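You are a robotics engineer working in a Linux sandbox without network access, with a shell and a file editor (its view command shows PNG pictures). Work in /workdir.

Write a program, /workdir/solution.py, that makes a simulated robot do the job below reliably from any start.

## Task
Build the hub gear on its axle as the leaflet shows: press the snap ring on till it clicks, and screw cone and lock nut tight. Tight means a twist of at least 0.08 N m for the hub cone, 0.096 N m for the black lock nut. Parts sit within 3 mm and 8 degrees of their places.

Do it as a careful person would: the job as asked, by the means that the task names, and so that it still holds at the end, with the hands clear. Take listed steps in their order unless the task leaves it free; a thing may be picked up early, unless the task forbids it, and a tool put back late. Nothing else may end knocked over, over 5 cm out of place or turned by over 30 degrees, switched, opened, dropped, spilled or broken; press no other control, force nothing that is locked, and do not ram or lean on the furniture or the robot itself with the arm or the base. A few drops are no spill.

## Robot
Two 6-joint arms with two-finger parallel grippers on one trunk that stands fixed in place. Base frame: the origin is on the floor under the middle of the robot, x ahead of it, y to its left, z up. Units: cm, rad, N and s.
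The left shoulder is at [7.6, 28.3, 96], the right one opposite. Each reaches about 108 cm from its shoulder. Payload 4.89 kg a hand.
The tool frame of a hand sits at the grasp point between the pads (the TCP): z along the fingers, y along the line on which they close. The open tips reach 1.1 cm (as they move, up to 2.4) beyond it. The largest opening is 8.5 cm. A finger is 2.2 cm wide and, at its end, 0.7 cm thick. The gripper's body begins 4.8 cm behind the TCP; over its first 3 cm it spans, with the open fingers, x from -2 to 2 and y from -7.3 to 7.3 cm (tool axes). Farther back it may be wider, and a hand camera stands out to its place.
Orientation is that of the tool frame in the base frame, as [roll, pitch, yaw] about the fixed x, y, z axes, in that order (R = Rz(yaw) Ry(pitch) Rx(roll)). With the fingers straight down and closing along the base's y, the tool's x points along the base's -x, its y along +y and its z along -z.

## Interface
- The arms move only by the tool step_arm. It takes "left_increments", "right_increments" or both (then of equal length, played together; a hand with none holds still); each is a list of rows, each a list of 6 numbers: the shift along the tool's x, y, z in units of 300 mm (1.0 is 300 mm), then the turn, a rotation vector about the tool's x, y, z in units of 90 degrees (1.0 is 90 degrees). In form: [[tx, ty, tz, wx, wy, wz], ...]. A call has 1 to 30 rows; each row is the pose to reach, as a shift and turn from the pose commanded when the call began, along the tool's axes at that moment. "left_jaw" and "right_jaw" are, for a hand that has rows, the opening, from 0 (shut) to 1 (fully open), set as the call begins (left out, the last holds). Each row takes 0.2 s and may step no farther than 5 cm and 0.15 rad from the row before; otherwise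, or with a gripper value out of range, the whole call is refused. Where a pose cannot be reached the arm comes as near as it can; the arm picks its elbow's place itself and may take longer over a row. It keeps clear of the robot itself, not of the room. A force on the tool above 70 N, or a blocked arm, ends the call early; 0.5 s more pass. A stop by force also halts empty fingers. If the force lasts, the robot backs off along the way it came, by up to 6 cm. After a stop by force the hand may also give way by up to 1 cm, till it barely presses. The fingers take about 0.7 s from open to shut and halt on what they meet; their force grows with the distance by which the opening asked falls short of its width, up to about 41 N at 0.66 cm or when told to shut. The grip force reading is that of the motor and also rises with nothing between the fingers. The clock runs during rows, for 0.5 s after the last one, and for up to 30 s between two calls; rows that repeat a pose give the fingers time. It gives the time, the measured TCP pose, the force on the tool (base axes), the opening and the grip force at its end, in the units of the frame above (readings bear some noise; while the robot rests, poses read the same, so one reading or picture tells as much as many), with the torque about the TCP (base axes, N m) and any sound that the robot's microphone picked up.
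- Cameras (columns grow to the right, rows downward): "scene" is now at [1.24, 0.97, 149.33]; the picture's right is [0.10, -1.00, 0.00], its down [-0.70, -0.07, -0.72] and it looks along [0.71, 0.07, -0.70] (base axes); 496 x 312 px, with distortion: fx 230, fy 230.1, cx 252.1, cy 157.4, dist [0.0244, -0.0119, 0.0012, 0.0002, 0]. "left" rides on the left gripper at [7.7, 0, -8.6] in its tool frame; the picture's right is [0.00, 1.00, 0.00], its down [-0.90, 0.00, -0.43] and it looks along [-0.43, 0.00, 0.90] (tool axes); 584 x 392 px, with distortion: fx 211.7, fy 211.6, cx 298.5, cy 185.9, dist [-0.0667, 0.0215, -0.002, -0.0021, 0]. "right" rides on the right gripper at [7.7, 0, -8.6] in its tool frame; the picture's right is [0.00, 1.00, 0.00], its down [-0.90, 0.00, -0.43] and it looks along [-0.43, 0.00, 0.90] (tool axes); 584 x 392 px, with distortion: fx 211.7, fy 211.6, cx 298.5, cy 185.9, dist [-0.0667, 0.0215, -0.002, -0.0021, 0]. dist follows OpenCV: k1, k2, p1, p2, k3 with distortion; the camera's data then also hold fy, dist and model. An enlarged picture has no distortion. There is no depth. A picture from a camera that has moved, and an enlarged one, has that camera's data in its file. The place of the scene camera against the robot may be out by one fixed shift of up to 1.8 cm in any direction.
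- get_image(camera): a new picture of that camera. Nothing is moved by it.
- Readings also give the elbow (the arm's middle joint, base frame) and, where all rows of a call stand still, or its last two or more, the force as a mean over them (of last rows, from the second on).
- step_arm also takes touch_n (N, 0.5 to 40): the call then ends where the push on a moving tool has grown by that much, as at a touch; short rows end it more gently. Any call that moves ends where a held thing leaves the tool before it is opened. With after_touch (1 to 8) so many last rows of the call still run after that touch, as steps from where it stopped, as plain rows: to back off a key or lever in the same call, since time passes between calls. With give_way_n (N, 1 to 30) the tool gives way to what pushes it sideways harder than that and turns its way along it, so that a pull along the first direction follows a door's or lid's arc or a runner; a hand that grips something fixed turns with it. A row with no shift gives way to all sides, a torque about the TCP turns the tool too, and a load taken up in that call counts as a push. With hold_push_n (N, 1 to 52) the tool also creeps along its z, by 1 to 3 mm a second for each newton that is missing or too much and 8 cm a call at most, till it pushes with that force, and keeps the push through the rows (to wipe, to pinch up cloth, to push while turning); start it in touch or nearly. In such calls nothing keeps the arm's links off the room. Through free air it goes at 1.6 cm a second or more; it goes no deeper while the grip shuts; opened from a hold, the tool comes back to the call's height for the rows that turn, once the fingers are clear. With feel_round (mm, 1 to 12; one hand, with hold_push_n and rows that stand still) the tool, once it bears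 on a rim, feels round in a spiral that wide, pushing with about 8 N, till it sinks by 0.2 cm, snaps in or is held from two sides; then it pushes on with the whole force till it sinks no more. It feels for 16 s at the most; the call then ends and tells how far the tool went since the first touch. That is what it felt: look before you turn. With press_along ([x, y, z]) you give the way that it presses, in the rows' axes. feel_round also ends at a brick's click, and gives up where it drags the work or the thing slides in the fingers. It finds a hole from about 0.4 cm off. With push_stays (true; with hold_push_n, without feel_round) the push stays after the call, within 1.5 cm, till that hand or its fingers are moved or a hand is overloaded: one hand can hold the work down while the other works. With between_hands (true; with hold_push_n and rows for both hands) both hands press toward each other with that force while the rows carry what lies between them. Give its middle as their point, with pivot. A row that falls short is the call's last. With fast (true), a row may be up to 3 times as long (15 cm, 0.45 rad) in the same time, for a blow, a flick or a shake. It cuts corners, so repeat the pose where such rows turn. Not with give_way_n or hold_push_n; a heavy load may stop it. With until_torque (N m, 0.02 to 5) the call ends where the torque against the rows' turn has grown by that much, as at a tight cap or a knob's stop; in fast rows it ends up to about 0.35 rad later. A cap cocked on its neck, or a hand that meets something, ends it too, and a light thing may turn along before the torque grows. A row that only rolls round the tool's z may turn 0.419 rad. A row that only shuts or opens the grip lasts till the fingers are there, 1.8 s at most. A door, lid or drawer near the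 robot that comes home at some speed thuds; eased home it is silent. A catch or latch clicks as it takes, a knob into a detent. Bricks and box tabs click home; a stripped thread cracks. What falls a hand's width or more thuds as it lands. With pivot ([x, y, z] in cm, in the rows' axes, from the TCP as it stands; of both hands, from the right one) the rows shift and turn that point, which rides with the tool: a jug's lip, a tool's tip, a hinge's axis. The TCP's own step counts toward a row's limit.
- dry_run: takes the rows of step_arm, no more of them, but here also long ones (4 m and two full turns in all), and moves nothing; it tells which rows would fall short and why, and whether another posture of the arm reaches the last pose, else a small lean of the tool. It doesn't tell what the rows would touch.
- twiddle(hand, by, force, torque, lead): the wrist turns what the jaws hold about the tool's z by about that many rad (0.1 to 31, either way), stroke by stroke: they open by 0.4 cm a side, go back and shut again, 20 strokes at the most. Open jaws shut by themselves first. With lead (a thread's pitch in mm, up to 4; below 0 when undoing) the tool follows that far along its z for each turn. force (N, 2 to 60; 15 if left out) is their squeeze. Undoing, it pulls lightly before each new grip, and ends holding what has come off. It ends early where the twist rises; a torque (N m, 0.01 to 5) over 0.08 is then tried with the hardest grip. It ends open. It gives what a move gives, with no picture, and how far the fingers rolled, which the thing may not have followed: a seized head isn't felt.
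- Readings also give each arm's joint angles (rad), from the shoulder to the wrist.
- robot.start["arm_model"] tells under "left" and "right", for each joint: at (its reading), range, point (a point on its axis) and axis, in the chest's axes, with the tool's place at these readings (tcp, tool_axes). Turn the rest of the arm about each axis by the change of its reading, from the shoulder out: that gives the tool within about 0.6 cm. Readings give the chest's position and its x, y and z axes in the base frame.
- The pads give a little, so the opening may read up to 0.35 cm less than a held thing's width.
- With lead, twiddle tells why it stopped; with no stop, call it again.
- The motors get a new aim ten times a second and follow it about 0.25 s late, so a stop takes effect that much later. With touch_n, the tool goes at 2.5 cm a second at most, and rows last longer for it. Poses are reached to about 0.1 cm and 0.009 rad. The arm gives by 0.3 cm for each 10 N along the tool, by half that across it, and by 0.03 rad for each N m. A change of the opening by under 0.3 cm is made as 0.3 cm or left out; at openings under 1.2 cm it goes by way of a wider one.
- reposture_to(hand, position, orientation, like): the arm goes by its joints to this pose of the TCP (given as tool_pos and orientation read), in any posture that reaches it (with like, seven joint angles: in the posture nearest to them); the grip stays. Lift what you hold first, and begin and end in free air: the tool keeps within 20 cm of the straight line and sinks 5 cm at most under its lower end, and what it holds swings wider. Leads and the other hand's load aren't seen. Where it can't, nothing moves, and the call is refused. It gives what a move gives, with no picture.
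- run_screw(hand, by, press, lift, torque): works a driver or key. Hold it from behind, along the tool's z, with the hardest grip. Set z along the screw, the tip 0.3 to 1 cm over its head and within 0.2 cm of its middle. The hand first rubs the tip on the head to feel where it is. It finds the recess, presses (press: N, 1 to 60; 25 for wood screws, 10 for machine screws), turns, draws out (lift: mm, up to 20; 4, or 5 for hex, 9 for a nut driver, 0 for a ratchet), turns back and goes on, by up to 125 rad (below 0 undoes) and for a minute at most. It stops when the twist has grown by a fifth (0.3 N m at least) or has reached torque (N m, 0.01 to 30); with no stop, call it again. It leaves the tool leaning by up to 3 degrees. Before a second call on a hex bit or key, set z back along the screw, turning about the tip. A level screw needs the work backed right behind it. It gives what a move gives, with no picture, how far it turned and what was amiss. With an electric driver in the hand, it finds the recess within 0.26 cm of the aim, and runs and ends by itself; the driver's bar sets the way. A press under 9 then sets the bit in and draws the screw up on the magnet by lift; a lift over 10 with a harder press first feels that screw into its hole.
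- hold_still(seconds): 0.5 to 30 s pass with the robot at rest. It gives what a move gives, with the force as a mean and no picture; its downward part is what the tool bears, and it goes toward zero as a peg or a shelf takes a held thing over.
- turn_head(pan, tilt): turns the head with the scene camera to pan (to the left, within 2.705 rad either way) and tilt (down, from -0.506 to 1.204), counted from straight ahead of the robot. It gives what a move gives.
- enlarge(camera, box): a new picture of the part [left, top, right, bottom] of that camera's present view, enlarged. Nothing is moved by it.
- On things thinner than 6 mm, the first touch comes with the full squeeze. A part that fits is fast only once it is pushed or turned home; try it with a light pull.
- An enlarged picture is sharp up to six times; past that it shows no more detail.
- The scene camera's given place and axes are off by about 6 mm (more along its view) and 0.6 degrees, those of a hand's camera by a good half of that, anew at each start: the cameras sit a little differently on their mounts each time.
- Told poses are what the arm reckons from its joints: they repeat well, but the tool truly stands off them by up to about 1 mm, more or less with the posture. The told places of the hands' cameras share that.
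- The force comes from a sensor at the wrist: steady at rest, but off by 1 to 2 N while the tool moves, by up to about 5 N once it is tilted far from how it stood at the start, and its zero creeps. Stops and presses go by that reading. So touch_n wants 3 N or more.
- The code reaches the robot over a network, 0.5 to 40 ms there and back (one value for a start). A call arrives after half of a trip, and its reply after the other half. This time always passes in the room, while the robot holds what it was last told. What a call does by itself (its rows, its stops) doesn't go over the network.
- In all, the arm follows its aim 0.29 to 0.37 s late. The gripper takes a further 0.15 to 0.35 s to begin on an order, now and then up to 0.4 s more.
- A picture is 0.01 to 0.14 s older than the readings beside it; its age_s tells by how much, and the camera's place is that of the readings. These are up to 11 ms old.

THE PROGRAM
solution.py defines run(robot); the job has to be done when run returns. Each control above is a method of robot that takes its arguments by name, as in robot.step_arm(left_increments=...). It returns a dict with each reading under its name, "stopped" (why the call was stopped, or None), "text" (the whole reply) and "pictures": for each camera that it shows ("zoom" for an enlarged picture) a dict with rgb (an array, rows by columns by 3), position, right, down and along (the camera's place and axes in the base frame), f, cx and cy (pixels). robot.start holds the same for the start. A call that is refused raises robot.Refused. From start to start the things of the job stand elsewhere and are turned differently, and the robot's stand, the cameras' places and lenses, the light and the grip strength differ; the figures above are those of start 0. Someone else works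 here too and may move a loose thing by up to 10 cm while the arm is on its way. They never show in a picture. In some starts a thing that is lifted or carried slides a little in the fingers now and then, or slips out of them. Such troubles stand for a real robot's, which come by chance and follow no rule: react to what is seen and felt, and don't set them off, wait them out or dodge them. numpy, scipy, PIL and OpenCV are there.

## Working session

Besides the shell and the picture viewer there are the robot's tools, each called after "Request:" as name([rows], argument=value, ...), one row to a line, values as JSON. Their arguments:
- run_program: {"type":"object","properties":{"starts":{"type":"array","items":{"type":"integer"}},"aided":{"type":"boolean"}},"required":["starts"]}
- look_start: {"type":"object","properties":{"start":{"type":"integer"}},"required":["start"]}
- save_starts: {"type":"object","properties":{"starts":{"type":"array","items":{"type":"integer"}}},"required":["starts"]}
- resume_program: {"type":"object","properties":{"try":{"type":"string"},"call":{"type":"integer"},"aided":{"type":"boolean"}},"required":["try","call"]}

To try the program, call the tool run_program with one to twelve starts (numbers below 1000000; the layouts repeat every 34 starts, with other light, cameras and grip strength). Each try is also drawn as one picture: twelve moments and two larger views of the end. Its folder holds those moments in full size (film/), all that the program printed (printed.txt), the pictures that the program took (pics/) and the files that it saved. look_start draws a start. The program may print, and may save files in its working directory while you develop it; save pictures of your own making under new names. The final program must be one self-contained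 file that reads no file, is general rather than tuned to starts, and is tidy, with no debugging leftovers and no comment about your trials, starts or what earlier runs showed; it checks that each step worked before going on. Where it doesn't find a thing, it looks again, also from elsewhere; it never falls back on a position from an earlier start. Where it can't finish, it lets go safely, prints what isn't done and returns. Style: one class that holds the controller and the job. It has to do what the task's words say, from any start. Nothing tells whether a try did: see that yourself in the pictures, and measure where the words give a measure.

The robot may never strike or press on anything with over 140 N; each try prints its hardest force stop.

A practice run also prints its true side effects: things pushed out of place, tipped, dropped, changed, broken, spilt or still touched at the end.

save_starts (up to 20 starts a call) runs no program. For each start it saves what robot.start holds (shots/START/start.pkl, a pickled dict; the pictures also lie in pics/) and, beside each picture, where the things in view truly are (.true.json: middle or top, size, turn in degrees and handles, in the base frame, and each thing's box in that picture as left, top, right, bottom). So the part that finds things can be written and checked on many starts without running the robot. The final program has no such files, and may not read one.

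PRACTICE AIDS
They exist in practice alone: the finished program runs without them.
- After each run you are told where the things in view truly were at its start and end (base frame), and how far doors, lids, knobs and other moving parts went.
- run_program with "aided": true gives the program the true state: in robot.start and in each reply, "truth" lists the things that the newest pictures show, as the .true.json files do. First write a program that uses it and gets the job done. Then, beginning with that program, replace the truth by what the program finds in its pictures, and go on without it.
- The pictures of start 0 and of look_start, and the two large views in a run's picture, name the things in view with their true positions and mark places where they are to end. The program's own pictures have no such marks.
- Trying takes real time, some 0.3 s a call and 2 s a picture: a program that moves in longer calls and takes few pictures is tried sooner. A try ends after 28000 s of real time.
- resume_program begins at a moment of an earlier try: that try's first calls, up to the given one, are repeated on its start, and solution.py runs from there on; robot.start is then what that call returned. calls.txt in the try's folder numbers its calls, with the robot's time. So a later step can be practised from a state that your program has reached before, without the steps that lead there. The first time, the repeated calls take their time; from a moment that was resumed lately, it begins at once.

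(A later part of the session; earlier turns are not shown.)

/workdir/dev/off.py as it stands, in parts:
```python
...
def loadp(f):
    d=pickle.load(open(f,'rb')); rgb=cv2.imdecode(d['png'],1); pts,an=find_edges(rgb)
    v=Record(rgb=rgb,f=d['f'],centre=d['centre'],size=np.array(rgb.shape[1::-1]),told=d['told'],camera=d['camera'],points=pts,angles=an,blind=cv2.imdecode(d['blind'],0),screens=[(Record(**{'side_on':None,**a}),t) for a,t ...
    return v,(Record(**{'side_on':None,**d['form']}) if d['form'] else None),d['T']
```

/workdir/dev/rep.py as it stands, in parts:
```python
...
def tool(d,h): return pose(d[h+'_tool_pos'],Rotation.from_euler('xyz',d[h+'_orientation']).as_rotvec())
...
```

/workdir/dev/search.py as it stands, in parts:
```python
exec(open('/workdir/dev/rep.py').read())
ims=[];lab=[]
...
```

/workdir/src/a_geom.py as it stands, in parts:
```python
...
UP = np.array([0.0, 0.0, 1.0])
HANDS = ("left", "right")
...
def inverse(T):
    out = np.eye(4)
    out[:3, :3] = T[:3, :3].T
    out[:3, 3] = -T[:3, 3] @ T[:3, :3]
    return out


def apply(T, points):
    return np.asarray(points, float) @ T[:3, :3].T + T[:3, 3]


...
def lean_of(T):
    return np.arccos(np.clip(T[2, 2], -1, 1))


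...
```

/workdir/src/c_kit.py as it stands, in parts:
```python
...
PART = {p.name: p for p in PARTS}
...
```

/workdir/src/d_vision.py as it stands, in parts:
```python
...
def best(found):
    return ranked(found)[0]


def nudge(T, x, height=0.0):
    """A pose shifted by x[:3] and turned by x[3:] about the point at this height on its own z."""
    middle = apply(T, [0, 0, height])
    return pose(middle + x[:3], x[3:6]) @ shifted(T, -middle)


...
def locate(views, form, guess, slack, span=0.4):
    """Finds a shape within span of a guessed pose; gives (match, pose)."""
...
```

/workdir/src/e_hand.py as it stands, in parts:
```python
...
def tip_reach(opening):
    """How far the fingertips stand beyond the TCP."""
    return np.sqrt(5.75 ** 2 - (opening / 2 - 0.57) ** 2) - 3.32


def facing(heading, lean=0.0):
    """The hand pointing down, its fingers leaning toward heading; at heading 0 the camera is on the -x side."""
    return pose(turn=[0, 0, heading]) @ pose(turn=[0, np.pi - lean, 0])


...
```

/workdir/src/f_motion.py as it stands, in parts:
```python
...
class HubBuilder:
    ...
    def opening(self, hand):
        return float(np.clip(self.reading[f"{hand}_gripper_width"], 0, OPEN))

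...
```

View /workdir/pics/m.png

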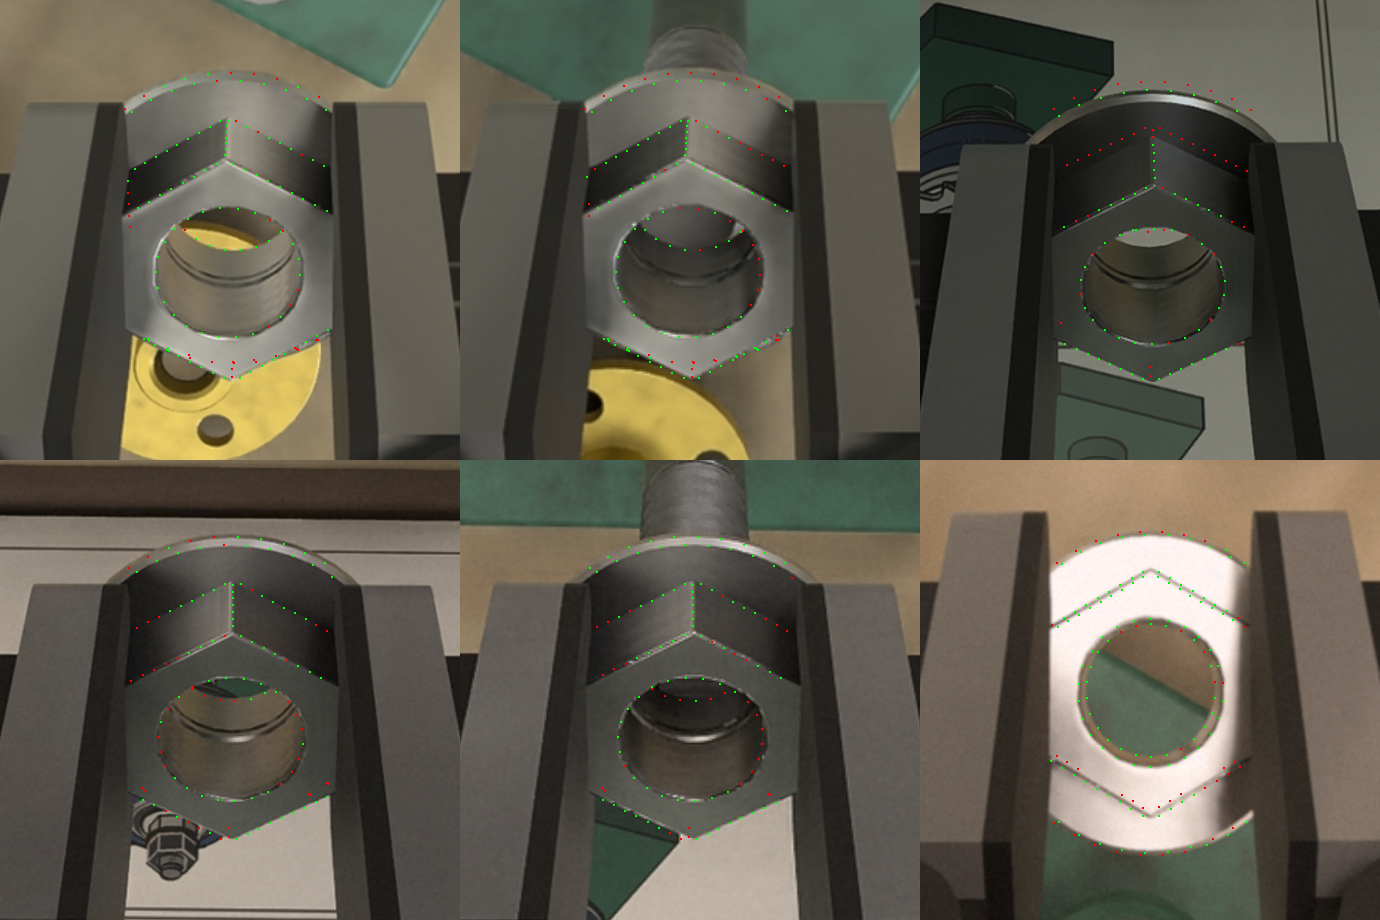

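```bash
cd /workdir; cat > dev/t.py <<'EOF'
exec(open('/workdir/dev/rep.py').read())
for f in sorted(glob.glob('runs/007_start11/*held*'))+sorted(glob.glob('runs/01[12]_start11/*held*')):
    v,form,T=loadp(f); name=v.name[9:].replace('_',' '); p=PART[name]; d=v.meta
    h=min(HANDS,key=lambda h:d['reading'][h+'_gripper_width']); tl=tool(d['reading'],h)
    c=[t for t in d['truth'] if np.linalg.norm(np.array(t['centre'])-tl[:3,3])<5]
    W=np.eye(4) if np.linalg.norm(T[:3,3])<10 else facing(0)@inverse(tl)
    sc,G=best(locate([v],p.form,nudge(T,[0,0,0,*(inverse(W)[:3,1]*tip)],p.form.height/2),[.3,.3,.2,.1,.1,.1]) for tip in (-.15,0,.15)); G=W@G
    print('%-22s %.2f'%(v.name[:22],sc),apply(G,UP*p.form.height/2).round(2),np.degrees(G[0,2]).round(1),'nomz %.2f'%(p.form.height/2-p.low-tip_reach(p.width)),c and (apply(facing(0)@inverse(tl),c[0]['centre']).round(2).tolist(),c[0]['tilt'],round(180-np.degrees(lean_of(tl)))))
EOF
python3 dev/t.py
```

```text
008_held_planet_carrie 0.63 [ 0.27  0.07 -0.97] -22.4 nomz -1.05 ([0.35, 0.05, -1.09], 0, 23)
009_held_planet_carrie 0.66 [ 0.23  0.07 -0.93] -22.7 nomz -1.05 ([0.28, 0.02, -1.1], 0, 23)
014_held_sun_gear      0.75 [ 0.68  0.11 -2.34] -21.5 nomz -2.28 ([0.61, 0.03, -2.28], 0, 23)
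015_held_sun_gear      0.80 [ 0.69  0.02 -2.27] -22.1 nomz -2.28 ([0.66, -0.0, -2.27], 0, 23)
020_held_planet_gear_1 0.92 [-0.05 -0.01 -2.53] 4.3 nomz -2.43 ([-0.09, -0.0, -2.48], 0, 5)
021_held_planet_gear_1 0.91 [-0.05 -0.02 -2.46] 4.4 nomz -2.43 ([-0.06, -0.03, -2.45], 0, 5)
025_held_planet_gear_2 0.93 [ 0.17 -0.01 -2.5 ] 4.6 nomz -2.43 ([0.17, 0.01, -2.42], 0, 5)
026_held_planet_gear_2 0.87 [ 0.12 -0.05 -2.48] 5.4 nomz -2.43 ([0.15, 0.02, -2.42], 0, 5)
031_held_planet_gear_3 0.94 [-0.07 -0.02 -2.54] 4.4 nomz -2.43 ([-0.02, -0.01, -2.49], 0, 5)
032_held_planet_gear_3 0.86 [-0.19 -0.02 -2.72] 10.5 nomz -2.43 ([-0.1, 0.0, -2.71], 6, 5)
037_held_planet_gear_4 0.82 [ 0.48 -0.03 -2.43] -16.6 nomz -2.43 ([0.47, -0.01, -2.48], 0, 16)
038_held_planet_gear_4 0.91 [ 0.46 -0.01 -2.37] -16.6 nomz -2.43 ([0.47, -0.03, -2.45], 1, 17)
042_held_carrier_plate 0.71 [-0.09 -0.01 -1.44] 5.1 nomz -1.49 ([-0.02, -0.04, -1.46], 0, 5)
043_held_carrier_plate 0.68 [ 0.02 -0.02 -1.3 ] 4.8 nomz -1.49 ([0.03, -0.0, -1.2], 1, 5)
048_held_gear_ring     0.76 [ 0.62 -0.06 -1.78] -22.3 nomz -1.76 ([0.69, -0.07, -1.83], 0, 23)
049_held_gear_ring     0.74 [ 0.65  0.09 -1.75] -22.2 nomz -1.76 ([0.67, -0.0, -1.77], 0, 23)
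053_held_clutch        0.79 [ 0.46 -0.07 -2.09] -22.0 nomz -1.95 ([0.54, -0.05, -2.06], 0, 23)
054_held_clutch        0.86 [ 0.55 -0.01 -2.06] -21.4 nomz -1.95 ([0.55, -0.0, -2.05], 1, 22)
058_held_clutch_spring 0.72 [ 0.47 -0.08 -2.22] -25.8 nomz -2.23 ([0.54, -0.07, -2.19], 0, 23)
059_held_clutch_spring 0.55 [ 0.76  0.04 -2.18] -31.3 nomz -2.23 ([0.63, 0.08, -2.15], 1, 24)
063_held_spring_collar 0.68 [ 0.41  0.01 -2.15] -20.4 nomz -2.13 ([0.51, -0.01, -2.22], 0, 23)
064_held_spring_collar 0.76 [ 0.48  0.07 -2.11] -20.8 nomz -2.13 ([0.49, 0.06, -2.22], 0, 23)
068_held_ball_ring     0.64 [-0.16 -0.02 -1.8 ] 5.3 nomz -1.81 ([-0.15, 0.02, -1.83], 0, 5)
069_held_ball_ring     0.62 [-0.15 -0.02 -1.8 ] 5.3 nomz -1.81 ([-0.1, 0.03, -1.77], 0, 5)
074_held_ball_cage     0.62 [-0.04 -0.02 -1.93] 5.0 nomz -1.87 ([-0.0, -0.03, -1.88], 0, 5)
075_held_ball_cage     0.61 [-0.05 -0.02 -1.92] 5.1 nomz -1.87 ([0.0, 0.02, -1.83], 0, 5)
080_held_driver        0.80 [-0.07 -0.03 -2.22] 4.9 nomz -2.24 ([-0.09, -0.01, -2.15], 0, 5)
081_held_driver        0.80 [-0.09 -0.02 -2.19] 4.9 nomz -2.24 ([-0.07, 0.01, -2.16], 0, 5)
086_held_hub_sprocket  0.78 [-0.07 -0.02 -2.18] 4.7 nomz -2.16 ([-0.09, -0.03, -2.2], 0, 5)
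087_held_hub_sprocket  0.78 [-0.06 -0.02 -2.2 ] 4.9 nomz -2.16 ([-0.11, 0.01, -2.19], 0, 5)
092_held_snap_ring     0.98 [-0.15 -0.01 -2.04] 4.9 nomz -2.03 []
093_held_snap_ring     0.92 [-0.14 -0.03 -2.05] 4.9 nomz -2.03 []
003_held_hub_cone      0.80 [ 0.15 -0.02 -2.66] -5.0 nomz -2.45 ([-0.11, -0.05, -2.39], 45, 45)
004_held_hub_cone      0.72 [ 0.13 -0.01 -2.64] -5.2 nomz -2.45 ([-0.1, -0.02, -2.35], 0, 1)
009_held_lock_washer   0.85 [-0.17 -0.03 -2.09] 5.7 nomz -2.16 ([-0.15, 0.01, -2.05], 0, 5)
010_held_lock_washer   0.83 [-0.17 -0.01 -2.11] 5.2 nomz -2.16 ([-0.09, 0.02, -2.06], 0, 6)
013_held_lock_nut      0.72 [-0.1  -0.03 -2.14] 4.5 nomz -2.18 ([-0.06, 0.01, -2.07], 0, 5)
014_held_lock_nut      0.91 [-0.07 -0.05 -1.98] 4.4 nomz -2.18 ([-0.05, -0.02, -1.87], 0, 5)
```

```bash
cd /workdir && ls && wc -l src/* dev/*
```

```text
__pycache__
data
dev
pics
runs
shots
solution.py
src
start0
t0.py
    86 src/a_geom.py
   123 src/b_shapes.py
   129 src/c_kit.py
   205 src/d_vision.py
   215 src/e_hand.py
   201 src/f_motion.py
   218 src/g_sight.py
   319 src/h_job.py
    32 dev/ba.py
    59 dev/base.py
     7 dev/build.sh
     4 dev/ed.py
    40 dev/exp1.py
    31 dev/exp2.py
    38 dev/exp3.py
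    36 dev/exp4.py
    10 dev/exp5.py
    21 dev/exp6.py
    26 dev/exp7.py
    10 dev/fake.py
    24 dev/g11.py
     9 dev/g18.py
   164 dev/h_job_old.py
    52 dev/hooks.py
    35 dev/lay.py
     3 dev/lg.sh
    15 dev/mont.py
    54 dev/off.py
     8 dev/plans.py
    61 dev/prof.py
    34 dev/rep.py
    12 dev/search.py
    11 dev/show.py
     9 dev/stock.py
     8 dev/t.py
    42 dev/tune.py
  2351 total
```

```bash
cd /workdir && cat src/a_geom.py src/b_shapes.py src/c_kit.py
```

```text
"""Builds the hub gear on its axle, part by part, in the order of the leaflet.

Lengths are in cm, angles in rad. A pose is a 4 x 4 matrix. The frame of a part has its origin
in the middle of its underside and z along its bore.
"""
from itertools import combinations, product
from types import SimpleNamespace as Record

import cv2
import numpy as np
from scipy.optimize import least_squares
from scipy.spatial import cKDTree
from scipy.spatial.transform import Rotation

UP = np.array([0.0, 0.0, 1.0])
HANDS = ("left", "right")
WIDE = (8, 8, 8, 5, 5, 3, 3, 2, 2, 1.5, 1.5)


# ---------------------------------------------------------------- poses

def unit(v):
    v = np.asarray(v, float)
    return v / np.maximum(np.linalg.norm(v, axis=-1, keepdims=True), 1e-9)


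def wrap(angle, period=2 * np.pi):
    return (angle + period / 2) % period - period / 2


def pose(shift=(0, 0, 0), turn=(0, 0, 0)):
    T = np.eye(4)
    T[:3, :3] = cv2.Rodrigues(np.asarray(turn, float))[0]
    T[:3, 3] = shift
    return T


def inverse(T):
    out = np.eye(4)
    out[:3, :3] = T[:3, :3].T
    out[:3, 3] = -T[:3, 3] @ T[:3, :3]
    return out


def apply(T, points):
    return np.asarray(points, float) @ T[:3, :3].T + T[:3, 3]


def shifted(T, by):
    return pose(by) @ T


def placed(T, position):
    return shifted(T, np.asarray(position, float) - T[:3, 3])


def turn_of(T):
    return Rotation.from_matrix(T[:3, :3]).as_rotvec()


def blend(a, b, share):
    step = inverse(a) @ b
    return a @ pose(share * step[:3, 3], share * turn_of(step))


def apart(a, b):
    """How far two poses differ; a turn counts by its way at a radius of 8."""
    step = inverse(a) @ b
    return np.linalg.norm(np.r_[step[:3, 3], 8 * turn_of(step)])


def yaw_of(T):
    return np.arctan2(T[1, 0] - T[0, 1], T[0, 0] + T[1, 1])


def lean_of(T):
    return np.arccos(np.clip(T[2, 2], -1, 1))


def upright(T):
    return pose(T[:3, 3], UP * yaw_of(T))


def around(radius, angles):
    return np.column_stack([radius * np.cos(angles), radius * np.sin(angles)])


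# ---------------------------------------------------------------- shapes of the parts

def path(corners, closed=True, spacing=0.1):
    """Points and tangents along straight edges, kept off the corners."""
    corners = np.asarray(corners, float)
    ends = np.roll(corners, -1, 0) if closed else corners[1:]
    rows = []
    for a, b in zip(corners, ends):
        count = max(1, int(np.linalg.norm(b - a) / spacing))
        rows += [[*(a + (b - a) * (i + 0.7) / (count + 0.4)), *unit(b - a)] for i in range(count)]
    return np.array(rows)


def circle(radius, z, centre=(0, 0), gap=0.0):
    """Points and tangents along a level circle; a gap of that half angle faces -y."""
    count = int(min(14 + 24 * radius, 56))
    a = gap - np.pi / 2 + (np.arange(count) + 0.5) * 2 * (np.pi - gap) / count
    return np.column_stack([around(radius, a) + centre, np.full(count, z),
                            -np.sin(a), np.cos(a), np.zeros(count)])


def circles(*pairs):
    return [circle(radius, z) for radius, z in pairs]


def level(outline, z):
    return np.column_stack([outline, np.full(len(outline), z)])


def teeth(count, root, tip, foot, crest, phase=0.0):
    """Outline of a toothed wheel; foot and crest are a tooth's half widths as parts of the pitch."""
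    steps = np.arange(count)[:, None] + [-foot, -crest, crest, foot]
    return around(np.tile([root, tip, tip, root], count), phase + steps.ravel() * 2 * np.pi / count)


def hexagon(flats, z0, z1):
    outline = around(flats / np.sqrt(3), np.arange(6) * np.pi / 3)
    posts = [path([[*p, z0], [*p, z1]], False) for p in outline]
    return np.vstack([path(level(outline, z0)), path(level(outline, z1)), *posts])


def tube(inner, outer, z0, z1, centre=(0, 0), smooth=True):
    """A solid that hides what is behind it; a smooth one also shows its two side lines."""
    return [inner, outer, z0, z1, *centre, smooth]


def shape(tubes, edges, fold=0, wire=0.0, side_on=None):
    """fold is the number of like turns about the bore, 0 for a part that is round.
    With wire, the edges are the middle line of a wire of that radius.
    side_on is the shape that stands in for this one where it is seen from the side."""
    tubes = np.array(tubes, float)
    return Record(tubes=tubes, edges=np.vstack(edges), fold=fold, wire=wire, side_on=side_on, hull=hull_points(tubes),
                  radius=(tubes[:, 1] + np.hypot(*tubes[:, 4:6].T)).max(), height=tubes[:, 3].max())


def turned(rings, tubes=(), edges=(), fold=0):
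    """A shape of stacked, chamfered rings (inner, outer, z0, z1), with further tubes and edges."""
    pairs = []
    for inner, outer, z0, z1 in rings:
        pairs += [(outer - 0.04, z1), (outer, z1 - 0.04), (outer - 0.01, z0 + 0.02),
                  (inner + 0.07, z1), (inner, z1 - 0.07), (inner + 0.02, z0 + 0.04)]
    return shape([*(tube(*ring) for ring in rings), *tubes], [*circles(*pairs), *edges], fold)


def hidden(tubes, points, eye):
    """Which points the tubes hide from the eye, all in the tubes' frame."""
    skin = 0.04
    ray = (eye - points)[:, None]
    rise = np.where(np.abs(ray[..., 2]) < 1e-6, 1e-6, ray[..., 2])
    low = (tubes[:, 2] + skin - points[:, 2:]) / rise
    high = (tubes[:, 3] - skin - points[:, 2:]) / rise
    t0, t1 = np.maximum(np.minimum(low, high), 0), np.minimum(np.maximum(low, high), 1)
    start = points[:, None, :2] - tubes[:, 4:6]
    a, b, c = (ray[..., :2] ** 2).sum(-1) + 1e-9, (start * ray[..., :2]).sum(-1), (start ** 2).sum(-1)
    nearest, first, last = (a * t * t + 2 * b * t + c for t in (np.clip(-b / a, t0, t1), t0, t1))
    return ((t0 < t1) & (tubes[:, 0] < tubes[:, 1]) & (nearest < (tubes[:, 1] - skin) ** 2)
            & (np.maximum(first, last) > (tubes[:, 0] + skin) ** 2)).any(1)


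def seen_edges(form, eye):
    """The points and tangents of a shape that show as edges from the eye (in the shape's frame)."""
    if form.side_on and abs(unit(eye)[2]) < 0.55:
        form = form.side_on
    rows = [form.edges]
    if form.wire:
        across = unit(np.cross(eye - form.edges[:, :3], form.edges[:, 3:]))
        rows = [form.edges + np.pad(side * form.wire * across, ((0, 0), (0, 3))) for side in (-1, 1)]
    for _, radius, z0, z1, x, y, smooth in form.tubes:
        distance = np.hypot(eye[0] - x, eye[1] - y)
        count = min(25, int((z1 - z0) * distance / np.linalg.norm(eye - [x, y, z1]) / (0.06 + 0.05 * radius)))
        if smooth and count and distance > 1.3 * radius:
            heights = z0 + (np.arange(count) + 0.5) * (z1 - z0) / count
            sides = np.arctan2(eye[1] - y, eye[0] - x) + np.arccos(radius / distance) * np.array([-1, 1])
            rows += [[[x + dx, y + dy, z, 0, 0, 1] for z in heights] for dx, dy in around(radius, sides)]
    rows = np.vstack(rows)
    end_on = np.abs((unit(eye - rows[:, :3]) * rows[:, 3:]).sum(1)) > 0.96
    return rows[~end_on & ~hidden(form.tubes, rows[:, :3], eye)]


def joined(members):
    """One shape from upright (shape, pose) pairs."""
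    tubes, edges = [], []
    for form, T in members:
        moved = form.tubes.copy()
        moved[:, 2:4] += T[2, 3]
        moved[:, 4:6] = apply(T, level(moved[:, 4:6], 0))[:, :2]
        tubes += list(moved)
        edges.append(np.hstack([apply(T, form.edges[:, :3]), form.edges[:, 3:] @ T[:3, :3].T]))
    return shape(tubes, edges)


def hull_points(tubes):
    """Points on the walls and tops of tubes."""
    points = []
    for inner, outer, z0, z1, x, y, _ in tubes:
        rings = [(outer, z) for z in np.linspace(z0, z1, int((z1 - z0) / 0.4) + 2)]
        rings += [(r, z1) for r in np.arange(outer - 0.6, inner - 0.01, -0.6)]
        for radius, z in rings:
            angles = np.linspace(0, 2 * np.pi, int(10 + 11 * radius), endpoint=False)
            points.append(level(around(radius, angles) + [x, y], z))
    return np.vstack(points)


# ---------------------------------------------------------------- the kit
# The board's frame has its origin on the board under the axle, x toward the leaflet.

BENCH_HEIGHT = 74.0
BOARD_THICKNESS = 1.2
BENCH_AREA = (-16.3, 24.0, -48.0, 34.0)
BOARD_AREA = (-13.8, 7.5, -32.5, 31.5)
OTHER_BOARD_AREA = (-12.8, 6.3, -85.0, -36.5)
AXLE_TOP = 12.9
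AXLE_RADIUS = 0.49
BORE = 0.53
PITCH = 0.1
TWIST = {"hub cone": 0.14, "lock nut": 0.16}
PINS = around(1.57, np.pi / 4 + np.arange(4) * np.pi / 2)


def rectangle(x0, x1, y0, y1):
    return np.array([[x0, y0], [x1, y0], [x1, y1], [x0, y1]])


def on_leaflet(points):
    """Points given as (way up the leaning leaflet, y), in the board's frame."""
    up, y = np.transpose(points)
    return np.column_stack([8.25 + 0.485 * up, y, 0.875 * up - 1.0])


def gear_shape(bore):
    wheel = teeth(16, 0.7, 0.878, 0.3, 0.13)
    return shape([tube(bore, 0.78, 0, 1, smooth=False)],
                 [path(level(wheel, 1.0), spacing=0.08), path(level(wheel, 0.0), spacing=0.3), circle(bore, 1.0)], 16)


def clutch_shape():
    arm = level([[0.86, 0.25], [1.5, 0.25], [1.5, -0.25], [0.86, -0.25]], 0.45)
    arms = [path(apply(pose(turn=[0, 0, k * np.pi / 2]), arm), False, 0.06) for k in range(4)]
    ends = [tube(0, 0.3, 0.05, 0.45, c, False) for c in around(1.2, np.arange(4) * np.pi / 2)]
    return turned([(BORE, 0.85, 0, 0.9)], ends, arms, 4)


def spring_shape():
    def coils(first, last, count):
        turns = np.linspace(first, last, count)
        a = 2 * np.pi * turns
        return np.column_stack([around(0.64, a), 0.05 + 0.24 * turns, -np.sin(a), np.cos(a), np.full(count, 0.06)])

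    side_on = shape([tube(0, 0.6, 0.1, 1.3, smooth=False)], [coils(0, 5.5, 130)], 1, wire=0.06)
    return shape([tube(0.54, 0.71, 0.25, 1.05), tube(0.7, 0.7, 0, 1.4, smooth=False)],
                 [coils(0, 1, 36), coils(4.5, 5.5, 48)], 1, wire=0.07, side_on=side_on)


def cage_shape():
    balls = around(2.09, np.pi / 2 + np.arange(18) * np.pi / 9)
    return shape([tube(1.8, 2.37, 0.15, 0.35, smooth=False)],
                 circles((2.37, 0.31), (1.81, 0.29)) + [circle(0.25, 0.36, c)[::3] for c in balls], 18)


AXLE = shape([tube(0, AXLE_RADIUS, 4.1, AXLE_TOP - 2.9), tube(0, AXLE_RADIUS, AXLE_TOP - 2.9, AXLE_TOP - 0.2),
              tube(0, 0.44, AXLE_TOP - 0.3, AXLE_TOP, smooth=False)],
             3 * circles((0.395, AXLE_TOP)) + circles((0.48, AXLE_TOP - 0.2)))
LEAFLET = shape([tube(0, 0, 0, 0)], [path(on_leaflet([[3, -21], [30, -21], [30, 21], [3, 21]]), False, 0.8)])


def part(name, form, home, peg, width, low, seat, guide="axle", catch=0.0, flats=0, spot=(0, 0), reversible=False):
    """A part waits at home on its peg (radius, height). It is gripped at this width, with the fingertips
    at height low, and across flats if it has that many. It goes to height seat over spot, lined up by
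    its guide; from catch above the seat on, it has to pass other parts."""
    shoulder = max(z1 for _, outer, _, z1, x, y, _ in form.tubes if outer + np.hypot(x, y) > width / 2 - 0.1)
    return Record(name=name, form=form, home=pose(home), peg=peg, width=width, low=low, shoulder=shoulder, flats=flats,
                  seat=pose([*spot, seat]), guide=guide, catch=catch, reversible=reversible)


PARTS = [
    part("planet carrier",
         turned([(BORE, 2.0, 0, 0.75), (BORE, 2.85, 0.75, 1.05)], [tube(0, 0.25, 1.05, 2.72, c) for c in PINS],
                [circle(r, z, c) for c in PINS for r, z in ((0.17, 2.75), (0.25, 2.67), (0.25, 1.05))], 4),
         (3.5, 10.8, 0), (0.47, 1.0), 5.7, 0.45, 4.2),
    part("sun gear", gear_shape(BORE), (4.2, 17.1, 0.4), (0.65, 1.1), 1.52, 0.35, 5.27, reversible=True),
    *[part(f"planet gear {k + 1}", gear_shape(0.28), (-10.21, 8.12 + 5 * k, 0.4), (0.5, 1.1), 1.52, 0.5, 5.27,
           "planet carrier", 1.68, spot=PINS[k], reversible=True) for k in range(4)],
    part("carrier plate",
         turned([(BORE, 2.225, 0, 0.3), (BORE, 0.85, 0.3, 0.9)], edges=2 * [circle(0.3, 0.3, c) for c in PINS], fold=4),
         (-3.815, 10.1, 0.8), (1.3, 1.45), 4.4, -0.25, 6.28, "planet carrier", 0.67),
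    part("gear ring", turned([(2.42, 2.85, 0, 2.2)]),
         (2.82, 26.11, 0), (2.3, 1.0), 5.7, 0.9, 5.27, "carrier plate", 1.0),
    part("clutch", clutch_shape(), (-3.21, 17.41, 0.6), (0.7, 1.25), 3.0, 0.05, 7.19, flats=4),
    part("clutch spring", spring_shape(), (-4.9, 23.35, 0.2), (0.65, 1.2), 1.42, 0.5, 8.1, reversible=True),
    part("spring collar", turned([(BORE, 0.8, 0, 0.4)]), (-7.5, 28.42, 0.8), (0.7, 1.1), 1.56, -0.1, 9.5,
         reversible=True),
    part("ball ring", turned([(1.7, 2.36, 0, 0.4), (1.7, 2.9, 0.4, 0.82), (2.4, 2.9, 0.82, 1.35)]),
         (3.17, -10.41, 0), (1.65, 0.9), 5.8, 0.55, 7.12, "gear ring", 0.38),
    part("ball cage", cage_shape(), (3.45, -19.21, 0.8), (2.05, 1.2), 4.7, -0.1, 7.98, "ball ring", 0.4,
         reversible=True),
    part("driver",
         shape([tube(0.9, 1.7, 0, 0.4), tube(0.9, 2.5, 0.4, 0.7), tube(0.9, 1.7, 0.7, 1.87),
                tube(1.14, 1.69, 1.87, 2.25, smooth=False)],
               circles((2.5, 0.67), (2.5, 0.42), (1.7, 2.15), (1.6, 2.25), (1.16, 2.25), (0.9, 1.87), (1.7, 0.72),
                       (1.69, 0.02), (0.92, 0.04))),
         (3.16, -27.57, 0), (0.85, 0.9), 3.4, 1.05, 8.1, catch=1.8),
    part("hub sprocket",
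         turned([(1.74, 2.2, 0.3, 0.9)], [tube(1.74, 3.45, 0, 0.3, smooth=False)],
                [path(level(teeth(16, 2.905, 3.61, 0.36, 0.05), 0.29), spacing=0.2)], 16),
         (-7.03, -11.59, 0.5), (2.2, 1.15), 4.4, 0.42, 8.82, "driver", 1.53),
    part("snap ring",
         shape([tube(1.73, 2.24, 0, 0.4)],
               [circle(r, z, gap=0.16) for r, z in ((2.24, 0.4), (1.73, 0.4), (2.24, 0.0))], 1),
         (-5.23, -20.89, 0.8), (2.0, 1.15), 4.48, 0.05, 9.85, "driver", 0.5, reversible=True),
    part("hub cone",
         shape([tube(0.5, 0.75, 0, 0.5, smooth=False), tube(0.5, 0.9, 0.25, 0.55, smooth=False),
                tube(0.5, 1.25, 0.48, 0.6, smooth=False), tube(0.5, 0.8, 0.52, 1.4, smooth=False)],
               [hexagon(1.59, 0.6, 1.38),
                *circles((1.22, 0.6), (1.25, 0.52), (1.04, 0.48), (0.75, 0), (0.53, 0), *2 * [(0.535, 1.39)])], 6),
         (-4.33, -28.6, 0.2), (0.7, 1.2), 1.6, 0.72, 9.95, flats=6),
    part("lock washer", turned([(BORE, 1.0, 0, 0.2)]), (-11.45, -22.89, 0.9), (0.75, 1.1), 1.98, -0.15, 11.35,
         reversible=True),
    part("lock nut",
         shape([tube(0.47, 0.8, 0, 0.8, smooth=False)], [hexagon(1.6, 0.02, 0.78), circle(0.54, 0.79)], 6),
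         (-10.45, -28.58, 0.5), (0.7, 1.2), 1.6, 0.15, 11.55, flats=6, reversible=True),
]
PART = {p.name: p for p in PARTS}

LOOSE = ("planet carrier", "gear ring", "ball ring", "driver", "hub cone", "clutch spring")
LANDMARKS = [p for p in PARTS if p.name not in LOOSE]

PEGGED = joined([(p.form, p.home) for p in LANDMARKS])
BOARD = shape([tube(0, AXLE_RADIUS, 0, 1, smooth=False)],
              [path(level(rectangle(*BOARD_AREA), 0), spacing=1.8), path(level(rectangle(-4, 4, -4, 4), 2.2), spacing=1),
               path([[-4, -4, 0], [-4, 4, 0]], False, 0.8), path(on_leaflet([[30, -15], [30, 15]]), False, 2),
               *[circle(p.form.radius, p.home[2, 3] + 0.3, p.home[:2, 3])[::6] for p in LANDMARKS if p.form.radius > 2]])
```

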